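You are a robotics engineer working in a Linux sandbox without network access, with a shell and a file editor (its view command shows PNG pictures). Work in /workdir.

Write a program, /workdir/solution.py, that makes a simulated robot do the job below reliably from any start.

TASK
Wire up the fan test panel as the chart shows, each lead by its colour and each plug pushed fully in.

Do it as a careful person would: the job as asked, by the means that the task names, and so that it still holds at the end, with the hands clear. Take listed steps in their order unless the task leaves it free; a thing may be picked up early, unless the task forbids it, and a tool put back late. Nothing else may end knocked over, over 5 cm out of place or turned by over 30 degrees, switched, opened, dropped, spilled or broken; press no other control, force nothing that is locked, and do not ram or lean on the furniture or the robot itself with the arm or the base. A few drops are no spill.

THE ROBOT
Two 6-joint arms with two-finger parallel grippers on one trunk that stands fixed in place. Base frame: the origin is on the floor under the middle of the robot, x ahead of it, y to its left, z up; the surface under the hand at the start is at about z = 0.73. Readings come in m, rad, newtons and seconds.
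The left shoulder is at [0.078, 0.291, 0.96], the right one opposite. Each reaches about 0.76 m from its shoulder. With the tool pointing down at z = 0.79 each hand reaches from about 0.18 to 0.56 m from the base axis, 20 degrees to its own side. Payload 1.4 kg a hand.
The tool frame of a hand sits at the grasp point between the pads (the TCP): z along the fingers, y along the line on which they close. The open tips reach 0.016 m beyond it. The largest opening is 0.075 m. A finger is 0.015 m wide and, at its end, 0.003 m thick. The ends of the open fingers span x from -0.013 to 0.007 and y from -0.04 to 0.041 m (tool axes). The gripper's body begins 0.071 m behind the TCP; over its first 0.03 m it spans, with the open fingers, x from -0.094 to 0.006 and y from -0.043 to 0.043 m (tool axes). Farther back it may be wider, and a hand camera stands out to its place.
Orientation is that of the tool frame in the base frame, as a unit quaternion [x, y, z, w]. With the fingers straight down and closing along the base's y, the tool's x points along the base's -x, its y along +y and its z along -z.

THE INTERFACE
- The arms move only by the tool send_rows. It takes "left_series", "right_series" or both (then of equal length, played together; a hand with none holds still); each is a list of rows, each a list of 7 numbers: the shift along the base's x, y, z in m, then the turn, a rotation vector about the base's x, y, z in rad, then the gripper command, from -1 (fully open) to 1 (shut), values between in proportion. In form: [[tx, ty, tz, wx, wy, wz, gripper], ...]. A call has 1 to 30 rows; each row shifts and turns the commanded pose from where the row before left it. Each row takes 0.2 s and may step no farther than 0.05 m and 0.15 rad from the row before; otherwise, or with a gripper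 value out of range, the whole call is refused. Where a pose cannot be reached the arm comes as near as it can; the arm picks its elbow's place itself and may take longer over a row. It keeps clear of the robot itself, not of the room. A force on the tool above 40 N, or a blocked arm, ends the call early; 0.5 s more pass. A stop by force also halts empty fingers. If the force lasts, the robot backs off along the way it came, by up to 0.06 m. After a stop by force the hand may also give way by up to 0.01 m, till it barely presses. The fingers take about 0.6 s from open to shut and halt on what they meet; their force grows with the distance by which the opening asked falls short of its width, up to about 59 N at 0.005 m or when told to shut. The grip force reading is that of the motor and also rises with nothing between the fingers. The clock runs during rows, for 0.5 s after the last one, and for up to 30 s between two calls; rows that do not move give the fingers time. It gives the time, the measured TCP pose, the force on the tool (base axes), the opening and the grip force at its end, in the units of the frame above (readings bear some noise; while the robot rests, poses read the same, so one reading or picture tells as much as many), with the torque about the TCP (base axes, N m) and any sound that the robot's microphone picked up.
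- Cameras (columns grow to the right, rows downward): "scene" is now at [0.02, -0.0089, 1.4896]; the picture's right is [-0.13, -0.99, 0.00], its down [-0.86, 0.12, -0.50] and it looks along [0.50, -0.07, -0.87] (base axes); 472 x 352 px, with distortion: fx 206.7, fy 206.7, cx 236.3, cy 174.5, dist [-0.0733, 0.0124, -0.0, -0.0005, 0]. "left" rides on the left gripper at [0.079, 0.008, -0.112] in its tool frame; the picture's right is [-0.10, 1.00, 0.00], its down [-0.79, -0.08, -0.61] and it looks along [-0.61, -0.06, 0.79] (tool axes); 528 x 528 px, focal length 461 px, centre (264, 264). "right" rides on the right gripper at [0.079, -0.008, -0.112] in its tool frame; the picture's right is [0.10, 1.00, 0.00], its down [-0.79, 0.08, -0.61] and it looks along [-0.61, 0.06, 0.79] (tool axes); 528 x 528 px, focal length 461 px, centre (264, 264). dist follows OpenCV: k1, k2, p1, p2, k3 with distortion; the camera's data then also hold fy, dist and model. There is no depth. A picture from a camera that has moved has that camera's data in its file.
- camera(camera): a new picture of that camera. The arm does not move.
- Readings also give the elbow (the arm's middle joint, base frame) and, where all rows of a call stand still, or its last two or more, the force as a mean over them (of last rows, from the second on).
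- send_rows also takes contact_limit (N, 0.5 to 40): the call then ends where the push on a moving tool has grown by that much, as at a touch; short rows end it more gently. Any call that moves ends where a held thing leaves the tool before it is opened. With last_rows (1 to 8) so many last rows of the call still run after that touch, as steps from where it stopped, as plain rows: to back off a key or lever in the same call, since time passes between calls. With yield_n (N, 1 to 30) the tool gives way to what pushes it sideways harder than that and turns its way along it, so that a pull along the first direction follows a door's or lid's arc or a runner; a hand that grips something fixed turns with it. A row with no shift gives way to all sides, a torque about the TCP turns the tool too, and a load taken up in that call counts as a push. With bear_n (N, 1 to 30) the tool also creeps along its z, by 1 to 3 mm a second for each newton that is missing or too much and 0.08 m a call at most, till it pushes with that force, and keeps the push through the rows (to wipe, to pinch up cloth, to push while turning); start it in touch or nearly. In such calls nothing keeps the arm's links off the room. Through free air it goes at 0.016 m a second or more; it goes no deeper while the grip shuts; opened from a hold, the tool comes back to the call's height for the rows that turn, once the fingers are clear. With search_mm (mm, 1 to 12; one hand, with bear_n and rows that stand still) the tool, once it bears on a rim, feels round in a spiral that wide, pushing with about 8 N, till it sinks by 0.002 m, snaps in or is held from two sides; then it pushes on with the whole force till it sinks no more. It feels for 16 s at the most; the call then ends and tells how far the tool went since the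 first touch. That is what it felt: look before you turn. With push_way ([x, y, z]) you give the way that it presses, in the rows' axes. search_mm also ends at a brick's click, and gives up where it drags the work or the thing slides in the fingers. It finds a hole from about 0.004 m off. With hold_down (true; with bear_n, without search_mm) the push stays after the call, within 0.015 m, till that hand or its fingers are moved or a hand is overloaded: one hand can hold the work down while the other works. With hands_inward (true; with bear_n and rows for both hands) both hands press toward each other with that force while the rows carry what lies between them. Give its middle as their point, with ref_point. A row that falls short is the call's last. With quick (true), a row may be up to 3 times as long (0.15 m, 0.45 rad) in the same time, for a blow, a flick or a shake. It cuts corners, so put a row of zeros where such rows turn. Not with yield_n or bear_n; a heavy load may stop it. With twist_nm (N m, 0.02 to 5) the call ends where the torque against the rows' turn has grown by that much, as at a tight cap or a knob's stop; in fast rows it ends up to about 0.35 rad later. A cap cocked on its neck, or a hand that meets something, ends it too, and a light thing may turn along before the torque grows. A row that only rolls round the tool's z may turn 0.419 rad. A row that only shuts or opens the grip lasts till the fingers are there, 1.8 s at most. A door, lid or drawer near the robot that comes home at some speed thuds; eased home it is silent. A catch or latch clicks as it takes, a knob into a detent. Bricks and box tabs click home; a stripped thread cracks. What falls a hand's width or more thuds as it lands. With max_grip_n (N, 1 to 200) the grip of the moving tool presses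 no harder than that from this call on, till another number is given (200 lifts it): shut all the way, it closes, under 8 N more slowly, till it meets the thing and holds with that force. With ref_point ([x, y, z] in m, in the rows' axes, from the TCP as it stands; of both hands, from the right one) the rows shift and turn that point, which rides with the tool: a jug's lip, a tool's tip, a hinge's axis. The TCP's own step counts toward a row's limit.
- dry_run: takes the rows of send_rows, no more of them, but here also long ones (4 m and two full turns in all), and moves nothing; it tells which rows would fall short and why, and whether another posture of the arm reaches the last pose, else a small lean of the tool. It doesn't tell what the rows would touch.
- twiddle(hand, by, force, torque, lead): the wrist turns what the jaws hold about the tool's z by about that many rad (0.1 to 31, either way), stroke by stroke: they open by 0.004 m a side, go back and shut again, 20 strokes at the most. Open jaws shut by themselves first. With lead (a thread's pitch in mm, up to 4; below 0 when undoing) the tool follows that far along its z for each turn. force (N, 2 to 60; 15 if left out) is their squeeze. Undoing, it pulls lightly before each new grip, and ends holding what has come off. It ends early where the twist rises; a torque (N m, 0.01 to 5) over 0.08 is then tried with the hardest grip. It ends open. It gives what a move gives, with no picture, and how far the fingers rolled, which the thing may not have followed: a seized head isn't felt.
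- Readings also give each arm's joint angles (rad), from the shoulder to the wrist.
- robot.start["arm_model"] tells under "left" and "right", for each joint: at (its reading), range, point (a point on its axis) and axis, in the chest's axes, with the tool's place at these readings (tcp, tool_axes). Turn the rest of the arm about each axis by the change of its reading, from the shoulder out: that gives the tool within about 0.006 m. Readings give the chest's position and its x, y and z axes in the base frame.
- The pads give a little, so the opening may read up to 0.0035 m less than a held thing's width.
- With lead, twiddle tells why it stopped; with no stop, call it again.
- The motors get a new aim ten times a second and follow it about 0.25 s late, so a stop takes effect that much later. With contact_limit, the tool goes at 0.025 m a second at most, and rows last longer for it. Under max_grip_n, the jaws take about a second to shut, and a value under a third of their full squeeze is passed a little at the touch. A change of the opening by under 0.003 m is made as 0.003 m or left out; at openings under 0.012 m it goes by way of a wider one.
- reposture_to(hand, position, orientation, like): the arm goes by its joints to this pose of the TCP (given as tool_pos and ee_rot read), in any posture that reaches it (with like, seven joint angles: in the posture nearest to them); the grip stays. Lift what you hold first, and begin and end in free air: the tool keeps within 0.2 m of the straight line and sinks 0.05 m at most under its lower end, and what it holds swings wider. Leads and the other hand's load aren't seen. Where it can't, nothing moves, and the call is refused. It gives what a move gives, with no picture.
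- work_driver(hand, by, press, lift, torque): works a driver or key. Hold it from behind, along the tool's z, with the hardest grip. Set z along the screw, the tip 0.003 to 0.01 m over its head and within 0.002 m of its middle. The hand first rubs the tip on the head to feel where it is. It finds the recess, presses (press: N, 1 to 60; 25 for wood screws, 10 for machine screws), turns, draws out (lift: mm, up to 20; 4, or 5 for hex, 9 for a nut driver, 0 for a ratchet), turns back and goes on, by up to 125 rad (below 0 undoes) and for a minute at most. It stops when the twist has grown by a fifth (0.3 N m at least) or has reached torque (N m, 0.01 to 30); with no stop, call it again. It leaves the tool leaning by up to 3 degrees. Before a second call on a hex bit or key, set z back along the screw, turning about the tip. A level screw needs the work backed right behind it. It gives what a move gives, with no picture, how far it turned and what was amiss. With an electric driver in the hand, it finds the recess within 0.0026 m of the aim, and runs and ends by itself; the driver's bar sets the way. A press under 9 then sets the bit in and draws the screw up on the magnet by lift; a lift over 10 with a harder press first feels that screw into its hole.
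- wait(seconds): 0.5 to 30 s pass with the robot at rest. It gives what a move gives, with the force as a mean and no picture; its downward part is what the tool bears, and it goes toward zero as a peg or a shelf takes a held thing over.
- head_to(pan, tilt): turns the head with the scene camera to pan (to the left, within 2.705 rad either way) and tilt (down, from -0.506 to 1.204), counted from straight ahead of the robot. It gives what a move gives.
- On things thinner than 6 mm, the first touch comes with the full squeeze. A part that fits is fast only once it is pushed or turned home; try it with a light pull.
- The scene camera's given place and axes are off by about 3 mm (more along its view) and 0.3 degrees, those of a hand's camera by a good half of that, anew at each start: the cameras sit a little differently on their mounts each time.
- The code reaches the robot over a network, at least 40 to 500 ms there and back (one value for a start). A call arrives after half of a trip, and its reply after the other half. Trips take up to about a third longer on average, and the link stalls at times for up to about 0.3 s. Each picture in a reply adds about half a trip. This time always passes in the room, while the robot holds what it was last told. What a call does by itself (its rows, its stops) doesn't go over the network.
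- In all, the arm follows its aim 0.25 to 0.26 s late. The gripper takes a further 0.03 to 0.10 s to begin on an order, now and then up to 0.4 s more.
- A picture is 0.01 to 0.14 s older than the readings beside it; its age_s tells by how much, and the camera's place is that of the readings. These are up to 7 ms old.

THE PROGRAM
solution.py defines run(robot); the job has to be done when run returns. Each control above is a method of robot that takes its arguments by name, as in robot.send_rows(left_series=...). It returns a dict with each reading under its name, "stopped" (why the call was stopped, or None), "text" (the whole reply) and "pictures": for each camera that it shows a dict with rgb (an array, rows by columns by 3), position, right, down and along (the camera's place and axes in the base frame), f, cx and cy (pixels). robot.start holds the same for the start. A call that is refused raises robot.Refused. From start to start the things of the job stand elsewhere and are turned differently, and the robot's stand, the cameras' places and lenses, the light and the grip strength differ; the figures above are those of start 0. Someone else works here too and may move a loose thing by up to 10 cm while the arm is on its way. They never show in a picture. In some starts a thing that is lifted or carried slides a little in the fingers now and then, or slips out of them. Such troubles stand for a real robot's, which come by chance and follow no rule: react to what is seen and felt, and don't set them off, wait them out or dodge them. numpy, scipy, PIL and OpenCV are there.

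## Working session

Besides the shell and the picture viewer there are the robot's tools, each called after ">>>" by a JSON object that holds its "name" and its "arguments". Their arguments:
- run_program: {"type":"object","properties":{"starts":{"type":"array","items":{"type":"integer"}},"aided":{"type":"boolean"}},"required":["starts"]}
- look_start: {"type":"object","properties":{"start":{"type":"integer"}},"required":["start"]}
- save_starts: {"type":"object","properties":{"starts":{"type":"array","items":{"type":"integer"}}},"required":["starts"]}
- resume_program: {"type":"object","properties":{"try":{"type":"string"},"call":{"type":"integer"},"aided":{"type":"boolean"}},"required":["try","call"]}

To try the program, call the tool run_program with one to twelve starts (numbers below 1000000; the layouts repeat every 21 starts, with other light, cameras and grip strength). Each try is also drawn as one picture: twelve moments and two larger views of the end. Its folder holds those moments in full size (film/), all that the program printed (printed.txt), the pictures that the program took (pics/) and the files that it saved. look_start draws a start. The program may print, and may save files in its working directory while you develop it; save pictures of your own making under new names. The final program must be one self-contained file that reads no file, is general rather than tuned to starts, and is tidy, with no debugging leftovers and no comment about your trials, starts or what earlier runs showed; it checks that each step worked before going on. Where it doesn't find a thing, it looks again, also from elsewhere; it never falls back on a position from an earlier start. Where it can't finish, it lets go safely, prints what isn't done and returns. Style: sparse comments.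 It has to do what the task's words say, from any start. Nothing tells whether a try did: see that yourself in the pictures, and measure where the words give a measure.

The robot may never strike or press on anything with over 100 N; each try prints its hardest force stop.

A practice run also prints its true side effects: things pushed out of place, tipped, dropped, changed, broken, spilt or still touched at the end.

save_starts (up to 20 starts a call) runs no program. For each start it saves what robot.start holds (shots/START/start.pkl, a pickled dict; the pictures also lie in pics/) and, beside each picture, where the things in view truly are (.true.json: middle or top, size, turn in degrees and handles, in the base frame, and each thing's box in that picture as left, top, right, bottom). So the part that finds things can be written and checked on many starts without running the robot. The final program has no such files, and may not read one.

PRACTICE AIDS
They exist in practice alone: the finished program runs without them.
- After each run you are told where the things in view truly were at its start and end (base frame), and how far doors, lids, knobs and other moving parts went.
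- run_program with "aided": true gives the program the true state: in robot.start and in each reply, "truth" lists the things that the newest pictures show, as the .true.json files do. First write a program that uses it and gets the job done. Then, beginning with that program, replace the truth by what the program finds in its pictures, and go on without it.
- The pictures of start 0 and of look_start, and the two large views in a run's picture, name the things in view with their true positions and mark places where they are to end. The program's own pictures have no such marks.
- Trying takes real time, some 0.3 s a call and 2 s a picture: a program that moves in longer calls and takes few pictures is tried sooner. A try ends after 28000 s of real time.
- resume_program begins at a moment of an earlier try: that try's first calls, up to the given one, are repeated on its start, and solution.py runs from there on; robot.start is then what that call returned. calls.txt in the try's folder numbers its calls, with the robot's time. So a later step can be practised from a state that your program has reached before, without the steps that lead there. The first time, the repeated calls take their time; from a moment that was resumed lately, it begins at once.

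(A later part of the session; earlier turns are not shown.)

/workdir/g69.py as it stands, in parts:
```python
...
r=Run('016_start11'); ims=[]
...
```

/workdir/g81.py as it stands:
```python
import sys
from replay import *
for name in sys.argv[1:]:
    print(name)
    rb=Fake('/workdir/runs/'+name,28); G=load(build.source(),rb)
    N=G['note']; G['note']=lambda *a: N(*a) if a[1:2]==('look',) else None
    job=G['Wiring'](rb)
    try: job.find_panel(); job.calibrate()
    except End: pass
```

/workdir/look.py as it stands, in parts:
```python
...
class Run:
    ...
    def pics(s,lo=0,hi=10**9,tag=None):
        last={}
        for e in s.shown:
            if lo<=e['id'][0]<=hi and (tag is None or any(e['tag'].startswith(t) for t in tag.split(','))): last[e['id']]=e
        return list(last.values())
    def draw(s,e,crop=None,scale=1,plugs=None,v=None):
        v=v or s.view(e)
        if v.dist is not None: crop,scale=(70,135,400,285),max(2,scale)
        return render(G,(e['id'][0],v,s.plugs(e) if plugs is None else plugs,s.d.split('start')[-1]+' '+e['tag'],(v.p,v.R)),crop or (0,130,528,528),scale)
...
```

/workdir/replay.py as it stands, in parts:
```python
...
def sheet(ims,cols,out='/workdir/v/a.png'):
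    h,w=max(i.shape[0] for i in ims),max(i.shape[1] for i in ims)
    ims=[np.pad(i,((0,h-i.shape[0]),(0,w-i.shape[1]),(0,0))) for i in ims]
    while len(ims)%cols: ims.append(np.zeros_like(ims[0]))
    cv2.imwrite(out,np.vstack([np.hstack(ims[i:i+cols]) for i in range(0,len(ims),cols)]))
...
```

View /workdir/v/a.png

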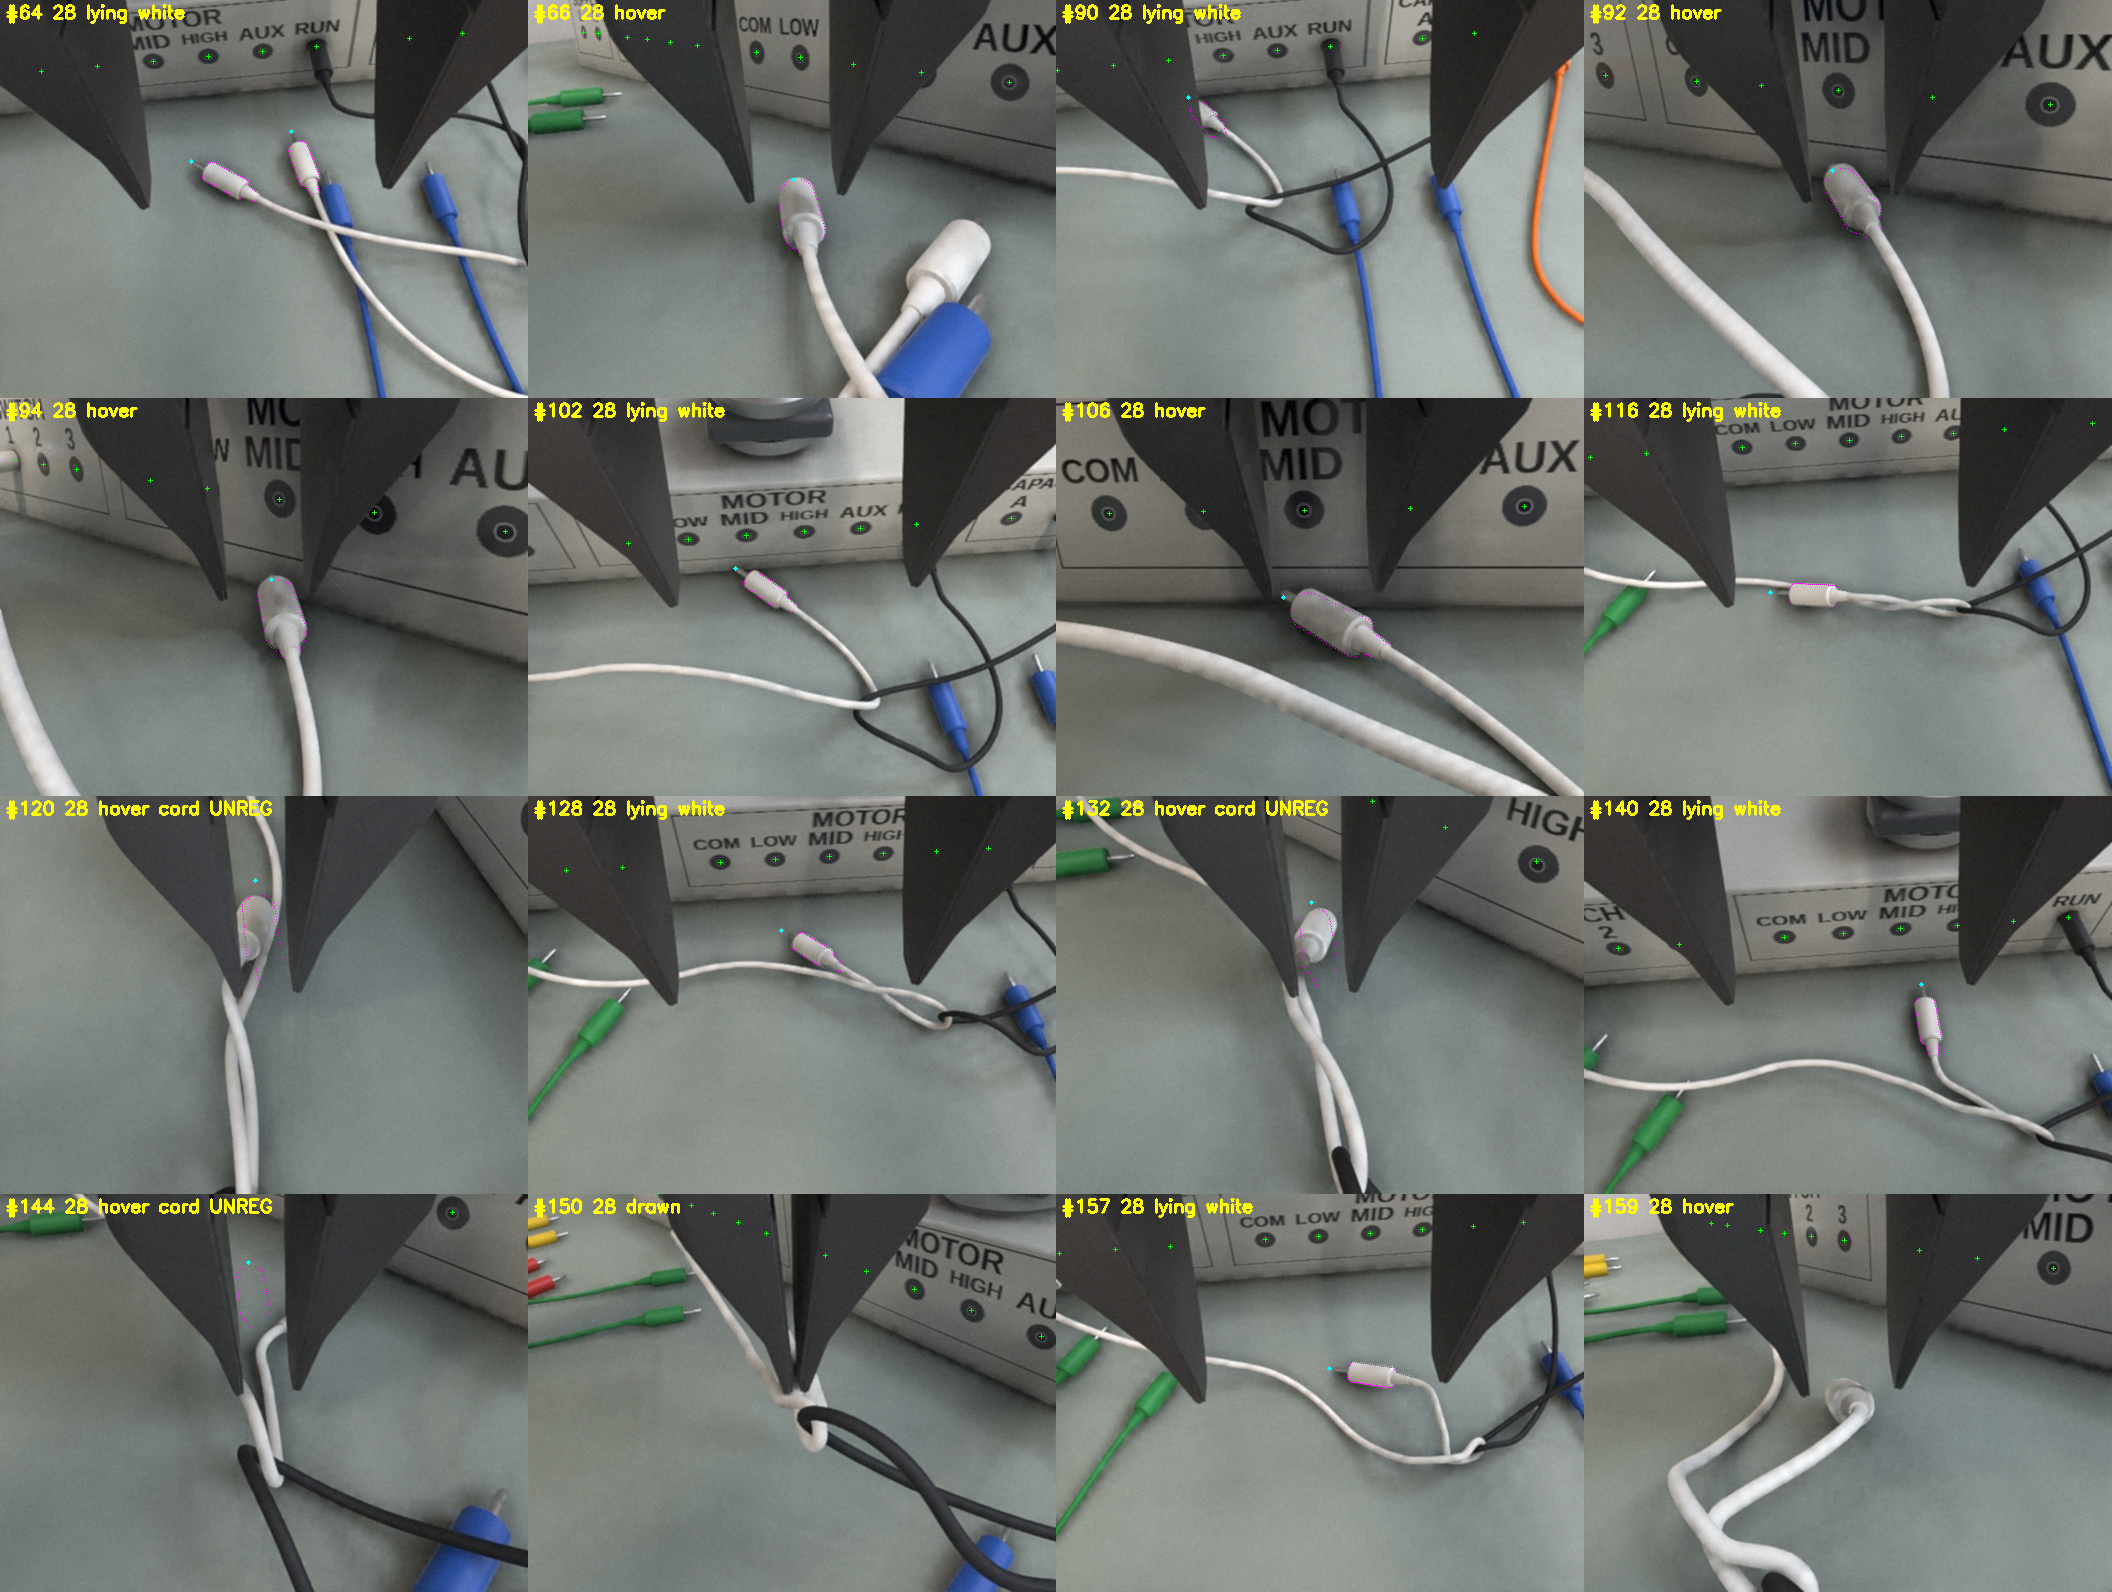

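```bash
cd /workdir && sed -i "s/if a\[1:2\]==('look',)/if len(a)>1 and isinstance(a[1],str) and a[1]=='look'/" g81.py && python3 g81.py 024_start40 024_start37 016_start11 | cut -c1-120
```

```text
024_start40
#8 left look [-0.42 -3.35  1.63 -0.06 -0.11  1.94] at [-151.24   37.15  169.54]
#8 left look [ 0.25 -0.49 -0.09 -0.36  0.04  0.08] at [-148.63  146.3   148.56]
#9 right look [ 2.71 -9.79 -1.14 -3.62  0.37  3.23] at [-148.87 -248.4   168.43]
#9 right look [-1.88  0.52 -1.07  0.39 -0.01  0.16] at [-154.7  -359.59  142.54]
#11 left look [ 0.23  0.89 -0.75  0.1   0.02  0.05] at [-108.14  103.26   88.77]
#12 right look [ 0.41  0.36 -0.15 -0.01  0.06 -0.07] at [-109.94 -307.07   85.85]
024_start37
#8 left look [-4.12  2.53  0.03  0.54  2.64  2.59] at [-154.12   39.04  170.37]
#8 left look [ 0.72 -0.94 -0.48 -0.38  0.01 -0.06] at [-151.75  148.32  146.92]
#9 right look [-6.2  -7.66 -2.6  -1.05  1.84 -0.58] at [-154.38 -247.07  163.16]
#9 right look [ 0.21  0.95 -0.21  0.35 -0.02  0.11] at [-162.45 -357.32  138.86]
#11 left look [-0.89  0.88  0.14  0.04  0.04  0.01] at [-110.53  100.34   92.16]
#12 right look [ 1.35  0.43 -0.74  0.08  0.15  0.  ] at [-114.08 -305.57   83.39]
016_start11
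#8 left look [ 1.32  3.44 -2.44  2.99  3.44 -0.43] at [-149.89   66.8   165.65]
#8 left look [-0.58 -3.34 -2.67 -0.35  0.11  0.03] at [-148.35  170.05  141.32]
#9 right look [-11.59  -7.26  -1.55  -2.43   1.28   1.  ] at [-146.71 -224.25  165.18]
#9 right look [-0.21  0.58 -0.06  0.26 -0.04  0.1 ] at [-158.49 -334.8   135.74]
#11 left look [ 0.82  0.4   0.81  0.05 -0.01 -0.01] at [-114.06  122.63   80.01]
#12 right look [ 0.44  0.41 -0.78 -0.01  0.15 -0.04] at [-111.53 -275.23   88.81]
```

```bash
cd /workdir && python3 look.py 024_start28 160 372 'lying,film,held' && cat g67.py
```

```text
35
from look import *
ims=[]
for spec in sys.argv[1:]:
    n,lo,hi,cnt=spec.split(':'); r=Run('016_start'+n if '_' not in n else n); es=r.pics(int(lo),int(hi)); cnt=int(cnt)
    es=[es[i] for i in sorted(set(np.linspace(0,len(es)-1,cnt).round().astype(int)))]
    own=[cv2.resize(r.draw(e),(400,300),interpolation=cv2.INTER_AREA) for e in es]; ims+=own+[np.zeros_like(own[0])]*(-len(own)%5)
sheet(ims,5)
```

View /workdir/v/a.png

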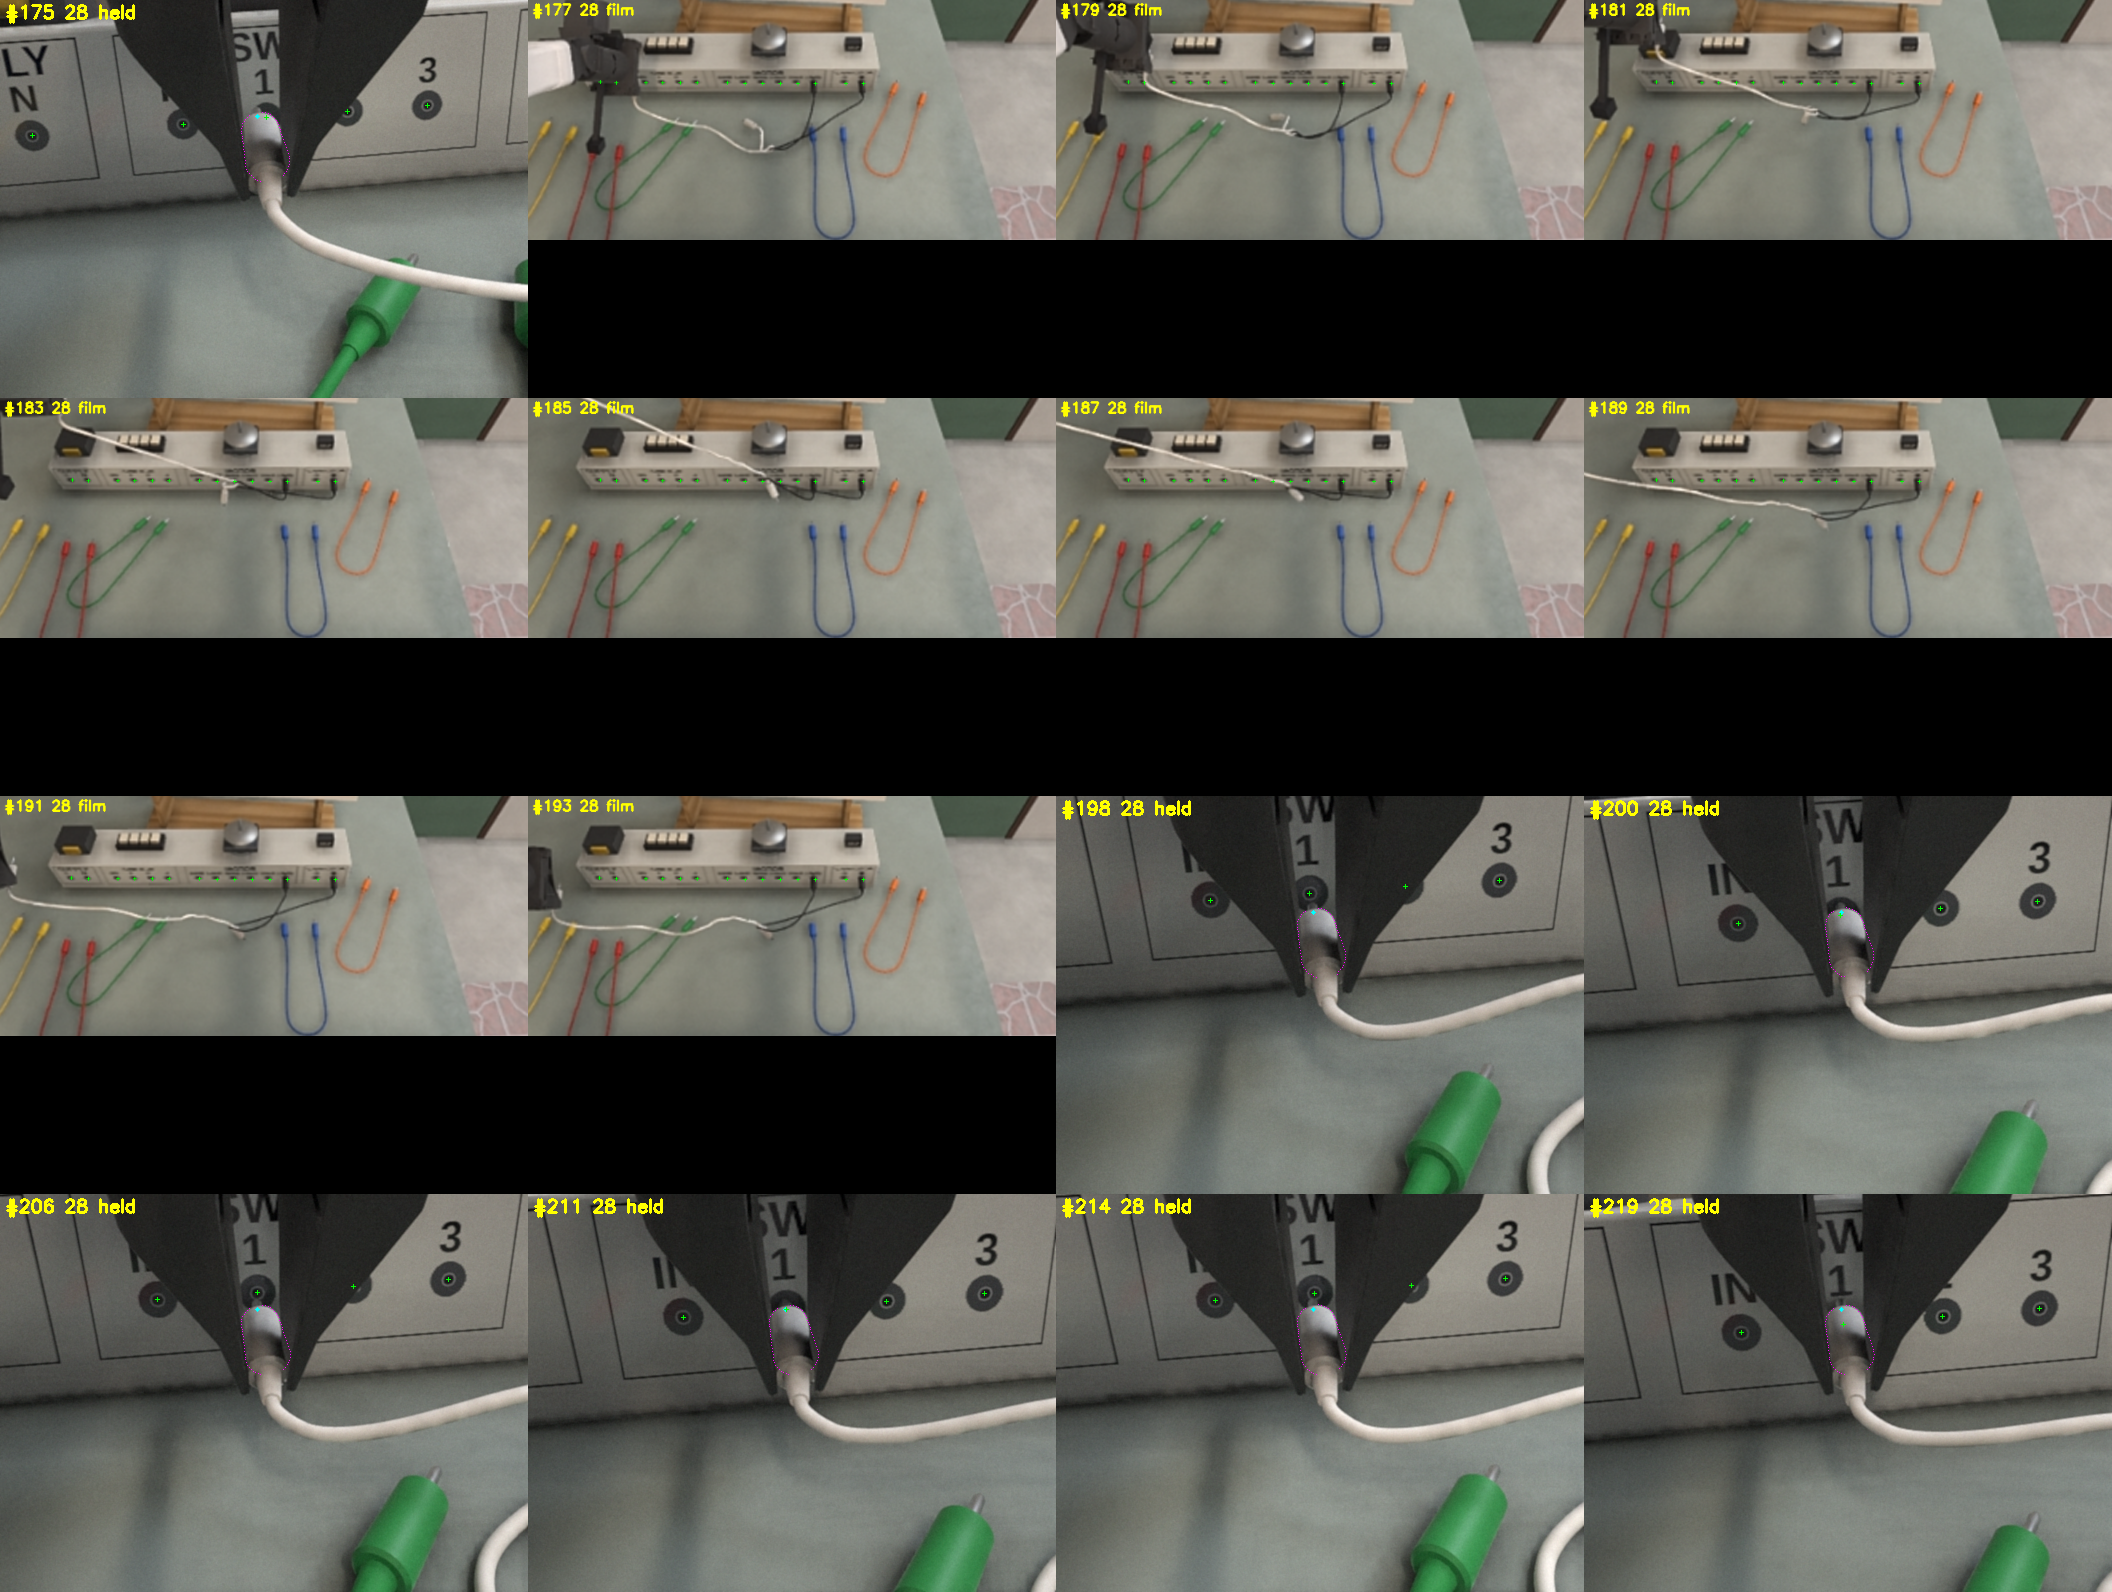

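```bash
cd /workdir && cat > g82.py <<'E'
from look import *
ims=[]
for spec in sys.argv[1:]:
    n,lo,hi,*tags=spec.split(':'); r=Run(n if '_' in n else '024_start'+n); es=r.pics(int(lo),int(hi),tags[0] if tags else 'lying,cord,scene,drawn')
    own=[cv2.resize(r.draw(e),(480,362),interpolation=cv2.INTER_AREA) for e in es[:16]]; ims+=own+[np.zeros_like(own[0])]*(-len(own)%4)
sheet(ims[:20],4); print(len(ims))
E
python3 g82.py 29:155:262
```

```text
16
```

View /workdir/v/a.png

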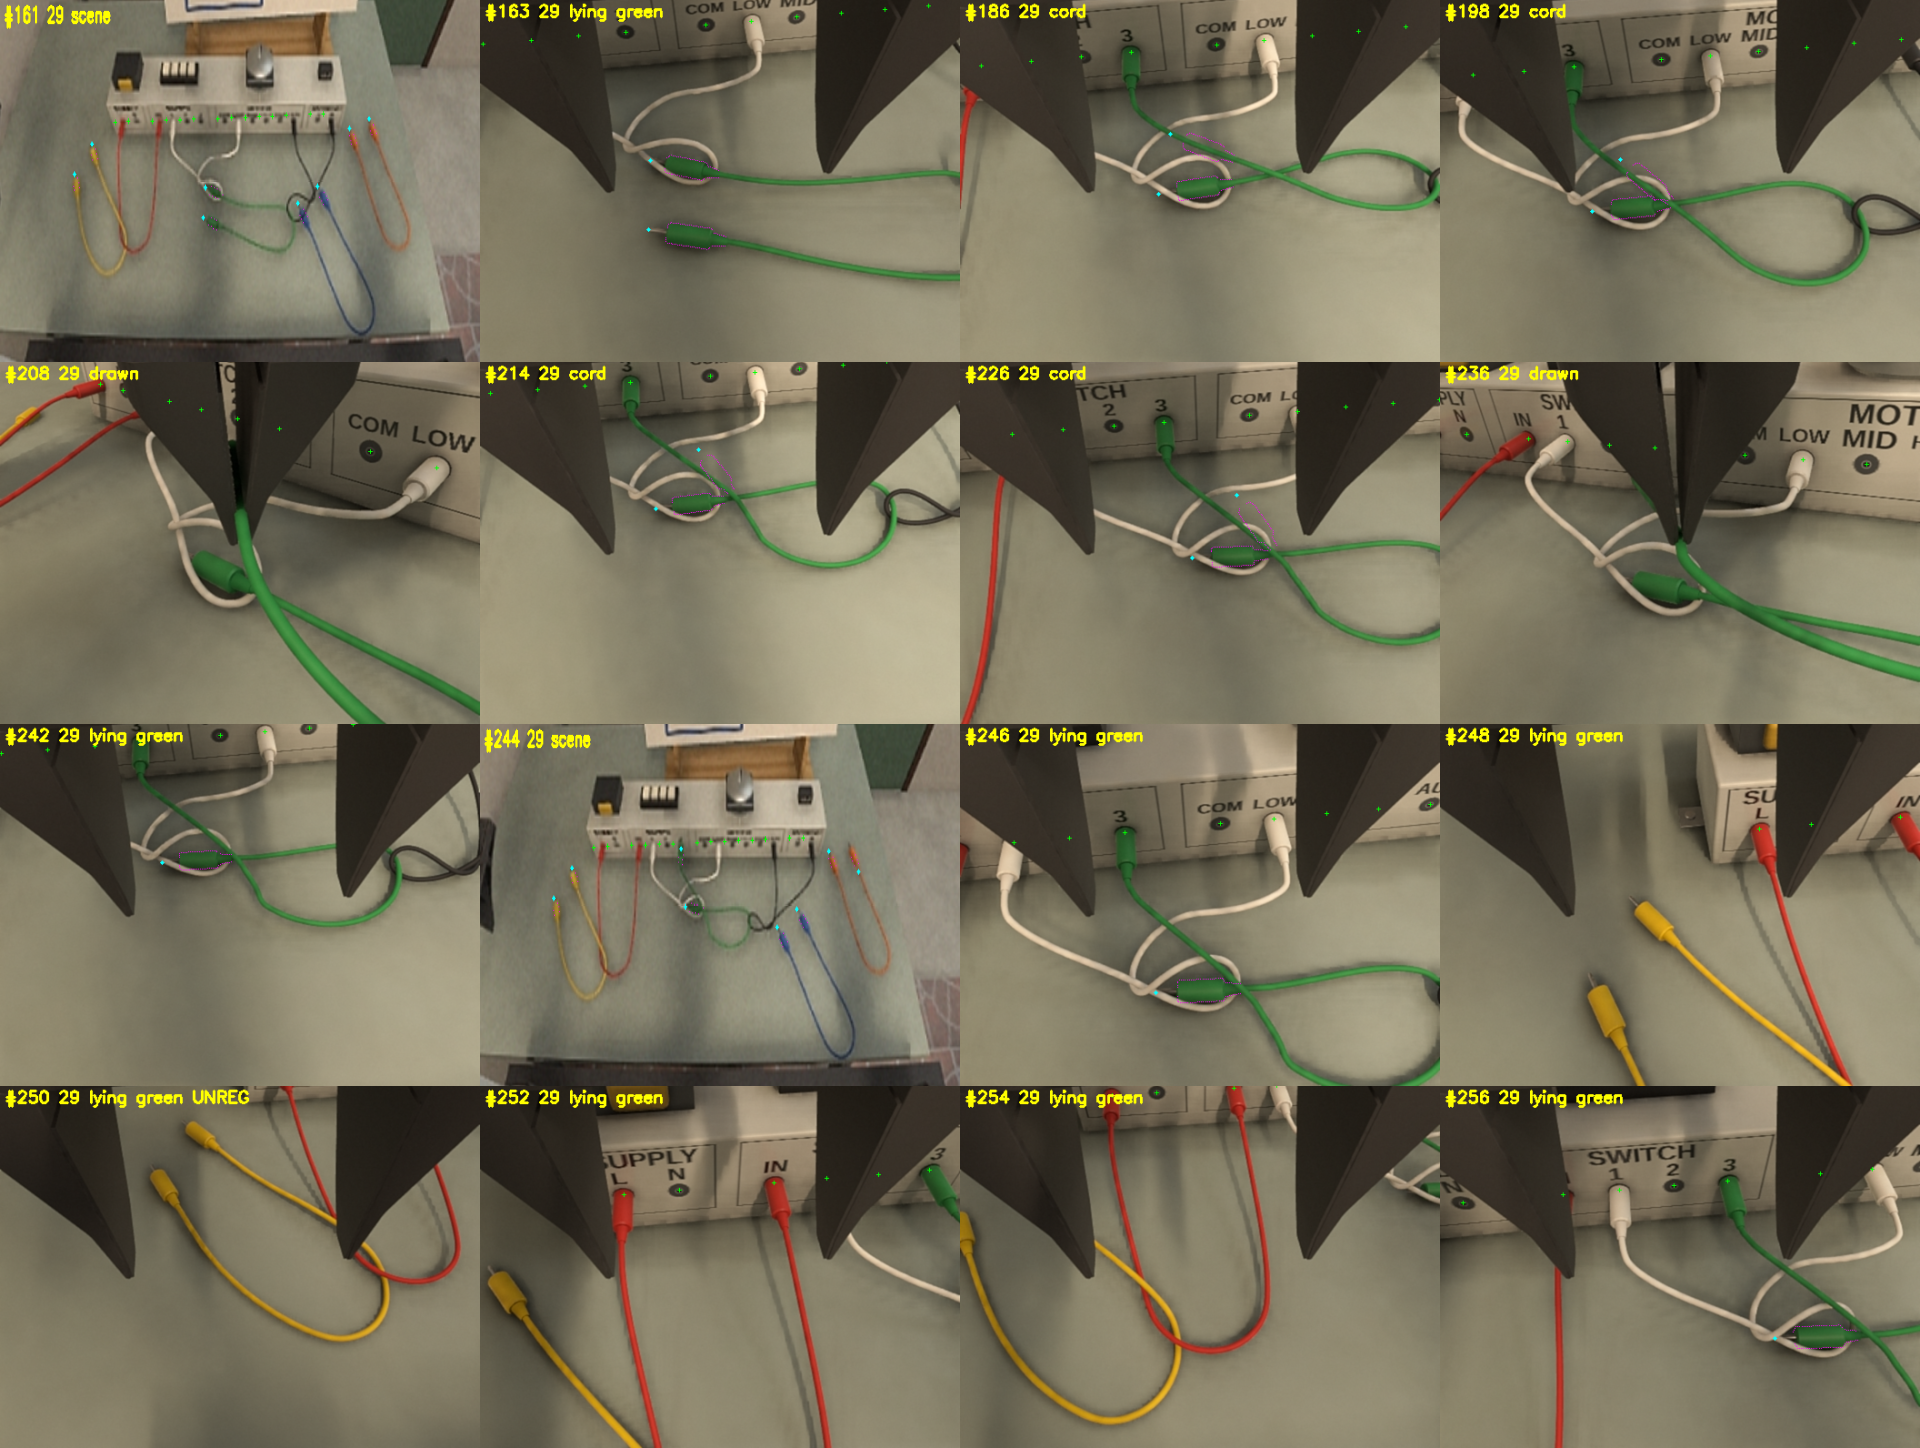

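```bash
cd /workdir && cat src/c_plugs.py
```

```text
def ramp(value, low, high):
    return np.clip((value - low) / (high - low), 0, 1)


class Colours:
    """How much each pixel of a view looks like each lead colour (0 to 1), judged against the table."""

    def __init__(self, view):
        def shrink(image):
            return cv2.resize(image, (image.shape[1] // 4, image.shape[0] // 4), interpolation=cv2.INTER_AREA)

        table = shrink(view.free) > 0.99
        spots = view.on_table(np.stack(np.indices(table.shape)[::-1], -1) * 4 + 1.5)
        table &= ~view.blocked(spots, *PANEL[0] + [[-0.002], [0.002]]) & inside(spots, TABLE)
        rgb = view.rgb if view.dist is not None else cv2.GaussianBlur(view.rgb, (0, 0), 0.7)
        usual = np.median(shrink(rgb)[table] if table.sum() > 100 else rgb[view.free > 0], 0)
        a, b, light = np.moveaxis(log_colour(np.log((rgb + 8) / (usual + 8)).astype(np.float32)), -1, 0)
        chroma, hue = np.hypot(a, b), np.degrees(np.arctan2(b, a))
        self.of = {}
        for colour, own in HUES.items():
            width, full = (35, 0.55) if colour in ('green', 'blue') else (16, 0.8)
            self.of[colour] = ramp(chroma, 0.12, full) * ramp(abs((hue - own + 180) % 360 - 180), width, width - 6)
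        plain = ramp(chroma, 0.35, 0.2)
        self.bare = (chroma < 0.17) & (light < 0.3) & (light > -0.6)
        weight = (table & (shrink(self.bare.astype(np.float32)) > 0.9)).astype(np.float32)
        size = 2 if view.dist is not None else int(np.clip(3.0 / view.p[2], 8, 24))
        filled = gaussian_filter(shrink(light) * weight, size / 2) / (gaussian_filter(weight, size / 2) + 1e-4)
        ground = np.clip(np.where(weight > 0, shrink(light), filled) * 100 + 128, 0, 255).astype(np.uint8)
        ground = (cv2.resize(cv2.medianBlur(ground, 2 * size + 1), light.shape[::-1]).astype(np.float32) - 128) / 100
        self.of['black'] = plain * ramp(ground - light, 0.3, 0.6)
        self.deep = ramp(ground - light, 0.5, 0.8)
        self.of['white'] = plain * ramp(light - ground, 0.1, 0.3)

    def foreign(self, colour, among=COLOURS):
        return np.max([self.of[other] for other in among if other != colour], 0)


def colours(view):
    view.colours = view.colours or Colours(view)
    return view.colours


def edge_strength(view):
    """How sharp an edge each pixel lies on (0 to 1), for eight directions of its normal."""
    if view.edges is None:
        gy, gx = np.gradient(cv2.GaussianBlur(np.log(view.rgb + 15), (0, 0), 1.3), axis=(0, 1))
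        slopes = np.array([np.linalg.norm(gx * np.cos(a) + gy * np.sin(a), axis=2) for a in np.arange(8) * np.pi / 8])
        view.edges = np.tanh(np.maximum(slopes - np.roll(slopes, 4, 0), 0) / 0.08)
    return view.edges


class Plug:
    def __init__(self, colour, shoulder, way, score=0.0):
        self.colour, self.shoulder, self.way, self.score = colour, shoulder, way, score

    @property
    def yaw(self):
        return float(np.arctan2(self.way[1], self.way[0]))

    @property
    def tilt(self):
        return float(-np.arcsin(self.way[2]))

    @property
    def middle(self):
        return self.shoulder - self.way * BARREL / 2

    @property
    def tip(self):
        return self.shoulder + self.way * PIN

    @property
    def axes(self):
        across = unit(np.cross(Z, self.way))
        return np.array([self.way, across, np.cross(self.way, across)])

    def points(self, local):
        return self.shoulder + local @ self.axes

    def out_of(self, p, R):
        return Plug(self.colour, p + R @ self.shoulder, R @ self.way, self.score)

    def into(self, p, R):
        return Plug(self.colour, (self.shoulder - p) @ R, self.way @ R, self.score)

    def overlaps(self, other):
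        a, b = (plug.points(np.outer(np.linspace(-BARREL, 0, 7), X))[:, :2] for plug in (self, other))
        return np.linalg.norm(a[:, None] - b, axis=2).min() < 0.0085

    def reversed(self):
        return Plug(self.colour, self.shoulder - self.way * BARREL, -self.way, self.score)

    def resting(self, tilt):
        """The plug on the table with its tail raised by this angle."""
        way = heading(self.yaw) * np.cos(tilt) - Z * np.sin(tilt)
        return Plug(self.colour, np.r_[self.middle[:2], AXIS_Z + abs(way[2]) * BARREL / 2] + way * BARREL / 2, way, self.score)


def plug_templates(step):
    """Kernels for the barrel, its flanks, its tail and the room ahead of it, at every 10 degrees."""
    reach = int(0.046 / step)
    dx, dy = np.mgrid[-reach:reach + 1, -reach:reach + 1] * step
    for yaw in np.radians(np.arange(-180, 180, 10)):
        s, t = dx * np.cos(yaw) + dy * np.sin(yaw), abs(dy * np.cos(yaw) - dx * np.sin(yaw))
        parts = [(abs(s) < 0.013) & (t < 0.0055), (abs(s) < 0.02) & (t > 0.0115) & (t < 0.017),
                 (s < -0.02) & (s > -0.042) & (t < 0.003), (s > 0.026) & (s < 0.042) & (t < 0.004)]
        yield yaw, [(part / part.sum()).astype(np.float32) for part in parts]


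def mesh(xs, ys, zs):
    return np.stack(np.meshgrid(xs, ys, zs, indexing='ij'), -1)


def find_plugs(view, colour, boxes, around, reach, least=0.3):
    """Rough poses of the plugs of that colour that lie on the table, best first. The boxes hide what is behind them."""
    step = 0.002
    spans = (np.arange(middle - half, middle + half, step) for middle, half in zip(around, np.add(reach, [0.04, 0.04])))
    grid = mesh(*spans, AXIS_Z)[:, :, 0]
    seen = view.warp(grid, view.free) * inside(grid, TABLE)
    for low, high in boxes:
        seen[view.blocked(grid, low, high)] = 0
    flat = view.warp(grid, colours(view).of[colour].astype(np.float32)) * seen
    best, way = np.zeros_like(flat), np.zeros_like(flat)
    for yaw, (barrel, flanks, tail, ahead) in plug_templates(step):
        score = cv2.filter2D(flat, -1, 0.85 * barrel - 0.7 * flanks + 0.25 * tail - 0.3 * ahead)
        way[score > best] = yaw
        best = np.maximum(best, score)
    bare = view.warp(grid, colours(view).bare.astype(np.float32))
    best *= ramp(gaussian_filter(bare * seen, 12) / (gaussian_filter(seen, 12) + 0.01), 0.25, 0.5)
    rows, columns = np.nonzero((best == maximum_filter(best, 7)) & (best > least))
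    plugs = []
    for i, j in sorted(zip(rows, columns), key=lambda ij: -best[ij]):
        plug = Plug(colour, grid[i, j] + heading(way[i, j]) * BARREL / 2, heading(way[i, j]), float(best[i, j]))
        if all(norm(plug.middle - other.middle) > 0.012 for other in plugs):
            plugs.append(plug)
    return plugs


def plug_outline(view, plug):
    """Points (along the plug, across it, up) on its outline in this view, with their normals in the picture."""
    angles = np.linspace(0, 2 * np.pi, 40, endpoint=False)

    def hull(rings):
        points = np.concatenate([np.c_[np.full(40, s), r * np.cos(angles), r * np.sin(angles)] for s, r in rings])
        uv = view.project(plug.points(points)).astype(np.float32)
        order = cv2.convexHull(uv, returnPoints=False)[:, 0]
        return points[order], uv[order]

    barrel = hull([(0, RADIUS - 0.001), (-0.001, RADIUS), (0.001 - BARREL, RADIUS), (-BARREL, RADIUS - 0.001)])
    relief = hull([(-BARREL, 0.0043), (-BARREL - RELIEF, 0.0027)])
    cord = hull([(-BARREL - RELIEF, 0.0024), (-BARREL - RELIEF - 0.02, 0.0045)])
    pin = hull([(0, 0.0022), (PIN, 0.0022)])
    points, normals = [], []
    for (corners, uv), others in ((barrel, (relief, cord, pin)), (relief, (barrel, cord))):
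        corners, uv = np.r_[corners, corners[:1]], np.r_[uv, uv[:1]]
        length = np.r_[0, np.cumsum(np.linalg.norm(np.diff(uv, axis=0), axis=1))]
        for s in np.arange(0, length[-1], max(2.0, length[-1] / 70)):
            k = np.searchsorted(length, s, 'right') - 1
            t = (s - length[k]) / (length[k + 1] - length[k])
            pixel = (uv[k] + t * (uv[k + 1] - uv[k])).tolist()
            if all(cv2.pointPolygonTest(other[1], pixel, True) < -1 for other in others):
                points.append(corners[k] + t * (corners[k + 1] - corners[k]))
                normal = unit(uv[k + 1] - uv[k])[::-1] * [1, -1]
                normals.append(normal * np.sign(normal @ (pixel - uv.mean(0))))
    return np.reshape(points, (-1, 3)), np.reshape(normals, (-1, 2))


def fit_plug(view, plug, spread, on_table=True):
    """Fits a plug's outline. Spread: the guess's deviations along, across, up, in yaw and in pitch.

    The score is the share of the outline in sight that was found. Black and white tell only on the table.
    """
    edges, own = edge_strength(view), colours(view).of[plug.colour]
    covered = np.maximum(colours(view).foreign(plug.colour, HUES), 1 - view.free)
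    trust = 0.7 if plug.colour in HUES else 0.5 if on_table else 0.0

    def pose(x):
        way = unit(plug.way + x[3:] @ plug.axes[1:])
        return Plug(plug.colour, plug.middle + x[:3] @ plug.axes + way * BARREL / 2, way)

    def merit(uv, normals):
        def look_up(image, offset=0, layer=()):
            u, v = np.moveaxis(np.clip(np.round(uv + offset * normals), 0, len(own) - 1).astype(int), -1, 0)
            return image[layer + (v, u)]

        sharp = look_up(edges, 0, (np.round(np.arctan2(normals[..., 1], normals[..., 0]) * 8 / np.pi).astype(int) % 8,))
        hidden = (look_up(covered, -3) > 0.4) | (uv.min(-1) < 2) | (uv.max(-1) > len(own) - 3)
        return np.where(hidden, 0.25, sharp * (1 - trust + trust * ramp(look_up(own, -3) - look_up(own, 3), 0, 0.6))), hidden

    points, normals = plug_outline(view, plug)
    if len(points) < 20:
        return None
    random, best = np.random.default_rng(0), np.zeros((1, 5))
    for count, scale in ((2000, 1.2), (60, 0.3), (40, 0.1)):
        xs = np.concatenate([best, *(best + scale * random.normal(size=(count, len(best), 5)) * spread)])
        lever = points + X * BARREL / 2
        local = points + xs[:, None, :3] + np.cross(np.c_[0 * xs[:, 0], -xs[:, 4], xs[:, 3]][:, None], lever)
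        scores = merit(view.project(plug.points(local)), normals)[0].mean(1) - 0.015 * ((xs / spread) ** 2).sum(1)
        best = xs[np.argsort(-scores)[:15]]
    # Neighbouring edge points err alike, the more so where a shadow passes for the plug.
    x, logs, weight = best[0], np.log(view.rgb + 15), 0.25 if plug.colour in HUES else 0.06
    for span in (3, 2):
        points, normals = plug_outline(view, pose(x))
        uv, offsets = view.project(pose(x).points(points)), np.arange(-span - 3, span + 3.1, 0.5)
        line, i = uv[:, None] + normals[:, None] * offsets[:, None], np.arange(len(uv))
        value, hidden = merit(line, normals[:, None])
        slope = np.linalg.norm(gaussian_filter1d(view.at(line, view.rgb if plug.colour in HUES else logs), 1.6, axis=1, order=1), axis=2)
        k = (value * np.sqrt(slope) * np.exp(-0.3 * (offsets / span) ** 2))[:, 6:-6].argmax(1) + 6
        in_sight = ~hidden[:, len(offsets) // 2]
        good = in_sight & (value[i, k] > 0.35)
        if good.sum() < 12:
            return None
        for _ in range(2):
            k = k + np.argmax([slope[i, k - 1], slope[i, k], slope[i, k + 1]], 0) - 1
        found, start = uv + normals * (offsets[0] + 0.5 * peak(slope, k))[:, None], x
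        x, _, weights = robust_fit(lambda x: ((view.project(pose(x).points(points)) - found) * normals).sum(1)[good],
                                   np.full(good.sum(), 0.6), np.diag(np.square(spread)) * weight, start=start)
    fitted = pose(x)
    good[good] = weights > 0.3
    fitted.score = good.sum() / max((0.7 if on_table else 0.4) * len(uv), in_sight.sum())
    front = (points[:, 0] > -0.0015) & (normals @ unit(view.project(fitted.tip) - view.project(fitted.middle)) > 0.5)
    if on_table and good[front].sum() < 2:
        fitted.score /= 2
    return fitted


def filled(view, plug):
    """Whether the barrel shows the plug's own colour wherever no cord lies over it."""
    sight = unit(plug.middle - view.p)
    across = unit(np.cross(sight, plug.way))
    body = plug.middle + mesh(np.linspace(-0.011, 0.011, 9), np.linspace(-0.0048, 0.0048, 5), 0)[..., :2] @ [plug.way, across]
    uv = view.project(body)
    own = (view.at(uv, colours(view).of[plug.colour] * view.free) > 0.4).mean()
    other = (view.at(uv, np.maximum(colours(view).foreign(plug.colour), 1 - view.free), 1) > 0.3).mean()
    return own > 0.4 and (plug.score > 0.85 or own + other > (0.7 if plug.colour == 'white' else 0.85))


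def has_tail(view, plug):
    """How clearly a cord leaves the plug's rear."""
    own = np.maximum(colours(view).of[plug.colour], 0.4 * colours(view).foreign(plug.colour))
    rays = mesh(np.linspace(-0.3, 0.3, 9), np.linspace(0.004, 0.032, 8), 0)[:, :, 0]
    local = np.stack([-BARREL - rays[..., 1], rays[..., 0] * rays[..., 1], -0.1 * rays[..., 1]], -1)
    uv = view.project(plug.points(local))
    return np.where(view.at(uv, view.free) > 0.99, view.at(uv, own), 0.4).mean(1).max()


def lying_plugs(view, colour, boxes, around, reach):
    """The plugs of that colour on the table near a place, surest first."""
    fits = [fit_plug(view, guess, [0.005, 0.002, 0.001, 0.15, 0.03])
            for rough in find_plugs(view, colour, boxes, around, reach)[:6] for guess in (rough, rough.reversed())]
    fits = [plug for plug in fits if plug and plug.score > 0.4 and filled(view, plug) and has_tail(view, plug) > 0.3]
    plugs = []
    for plug in sorted(fits, key=lambda plug: -plug.score - 0.6 * has_tail(view, plug)):
        if not any(plug.overlaps(other) for other in plugs):
            plugs.append(plug)
    return plugs


def refit(view, plug):
    """The lying plug as a close view from behind shows it, or None. Its springy cord may hold its tail up."""
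    fits = []
    for tilt in (0.0, 0.15, 0.3, 0.42):
        spread = [0.003 if view.registered else 0.005, 0.004, 0.0007, 0.1, 0.04 if tilt else 0.02]
        fit = fit_plug(view, plug.resting(tilt), spread, False)
        if fit and (fit.score > 0.7 or fit.score > 0.45 and filled(view, fit)):
            fits.append(fit)
            if fit.score > 0.93:
                break
    best = max(fits, key=lambda fit: fit.score - 0.3 * fit.tilt, default=None)
    return best and best.resting(best.tilt * (best.tilt > 0.06))


def clutter(view, among=COLOURS):
    """How surely each pixel shows one of these leads; a mere shadow counts for little."""
    return np.max([colours(view).of[colour] * (colours(view).deep if colour == 'black' else 1) for colour in among], 0)


def cover(view, plug):
    """How much lies over the plug or where the fingers are to come down; above 1 the barrel is hard to take."""
    body = np.zeros(view.grey.shape, np.uint8)
    outline = view.project(plug.points(plug_outline(view, plug)[0])).astype(np.int32)
    cv2.fillConvexPoly(body, cv2.convexHull(outline), 1)
    margin = np.ones((2 * round(0.003 * view.f[0] / norm(plug.middle - view.p)) + 1,) * 2, np.uint8)
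    core = cv2.erode(body, margin)
    # Along the outline, the plug's own shadow passes for a black cord.
    lead = np.where(cv2.dilate(body, margin) > core, colours(view).foreign(plug.colour, [*HUES, 'white']),
                    np.where(body, clutter(view, set(COLOURS) - {plug.colour}), clutter(view)))
    uv = view.project(plug.points(mesh(np.arange(-0.036, -0.003, 0.001), np.arange(-0.015, 0.0151, 0.001), 0)))
    # A cord of its own colour cannot be told from the barrel, but shows ahead of it.
    ahead = mesh(np.arange(0.002, 0.02, 0.001), np.arange(-0.012, 0.0121, 0.001), 0).reshape(-1, 3)
    ahead = plug.points(ahead[(abs(ahead[:, 1]) > 0.0035) | (ahead[:, 0] > 0.016) | (plug.colour in HUES)])
    own = view.at(view.project(ahead[ahead[:, 0] < -0.004]), clutter(view, [plug.colour]) * view.free) > 0.5
    return float(((view.at(uv, lead * view.free) > 0.5) * (1 + 5 * view.at(uv, core))).sum() + 3 * own.sum()) / 90


def trace_cord(view, plug):
    """Points every 5 mm along the plug's cord, as far as it shows."""
    own = colours(view).of[plug.colour]
    hidden = np.maximum(colours(view).foreign(plug.colour), 1 - view.free)
    reward = gaussian_filter(np.maximum(own * view.free, 0.6 * hidden), 2.0) - 0.45
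    paths, yaws, scores = plug.points(-X * (BARREL + RELIEF))[None, None], np.array([plug.yaw + np.pi]), np.zeros(1)
    paths[..., 2] = 2 * CORD_R
    bends = np.linspace(-0.36, 0.36, 7)
    for _ in range(40):
        yaws = (yaws[:, None] + bends).ravel()
        paths = np.repeat(paths, len(bends), 0)
        ends = paths[:, -1] + 0.005 * np.c_[np.cos(yaws), np.sin(yaws), 0 * yaws]
        scores = (scores[:, None] - 2.5 * bends ** 2).ravel() + view.at(view.project(ends), reward)
        order = np.argsort(-scores)
        keep = order[np.sort(np.unique(np.round(np.c_[ends[order] / 0.0012, yaws[order] / 0.15]), axis=0, return_index=True)[1])[:80]]
        paths, yaws, scores = np.concatenate([paths, ends[:, None]], 1)[keep], yaws[keep], scores[keep]
    return paths[0, :1 + np.argmax(np.cumsum(view.at(view.project(paths[0]), reward, -0.1)))]


def free_stretches(view, plug):
    """Places where the plug's cord can be pinched, nearest first.

    Each is given as the length of lead from there to the shoulder and the plug as if that were straight.
    """
    path, lead = trace_cord(view, plug), np.maximum(clutter(view), 1 - view.free)
    flanks = np.r_[np.arange(-0.012, -0.0045, 0.001), np.arange(0.005, 0.0125, 0.001)]
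    for k in range(2, len(path) - 2):
        way, length = unit(path[k - 2] - path[k + 2]), BARREL + RELIEF + 0.005 * k
        straight = Plug(plug.colour, path[k] + way * length, way)
        along = np.linspace(-0.01, 0.01, 11) - length
        core, sides = (view.project(straight.points(mesh(along, across, 0))) for across in ([-0.001, 0, 0.001], flanks))
        if (view.at(core, colours(view).of[plug.colour]).max(1) > 0.4).all() and (view.at(sides, lead, 1) > 0.5).mean() < 0.05:
            yield length, straight
```

```bash
cd /workdir && python3 g82.py 21:130:240 32:205:275
```

```text
24
```

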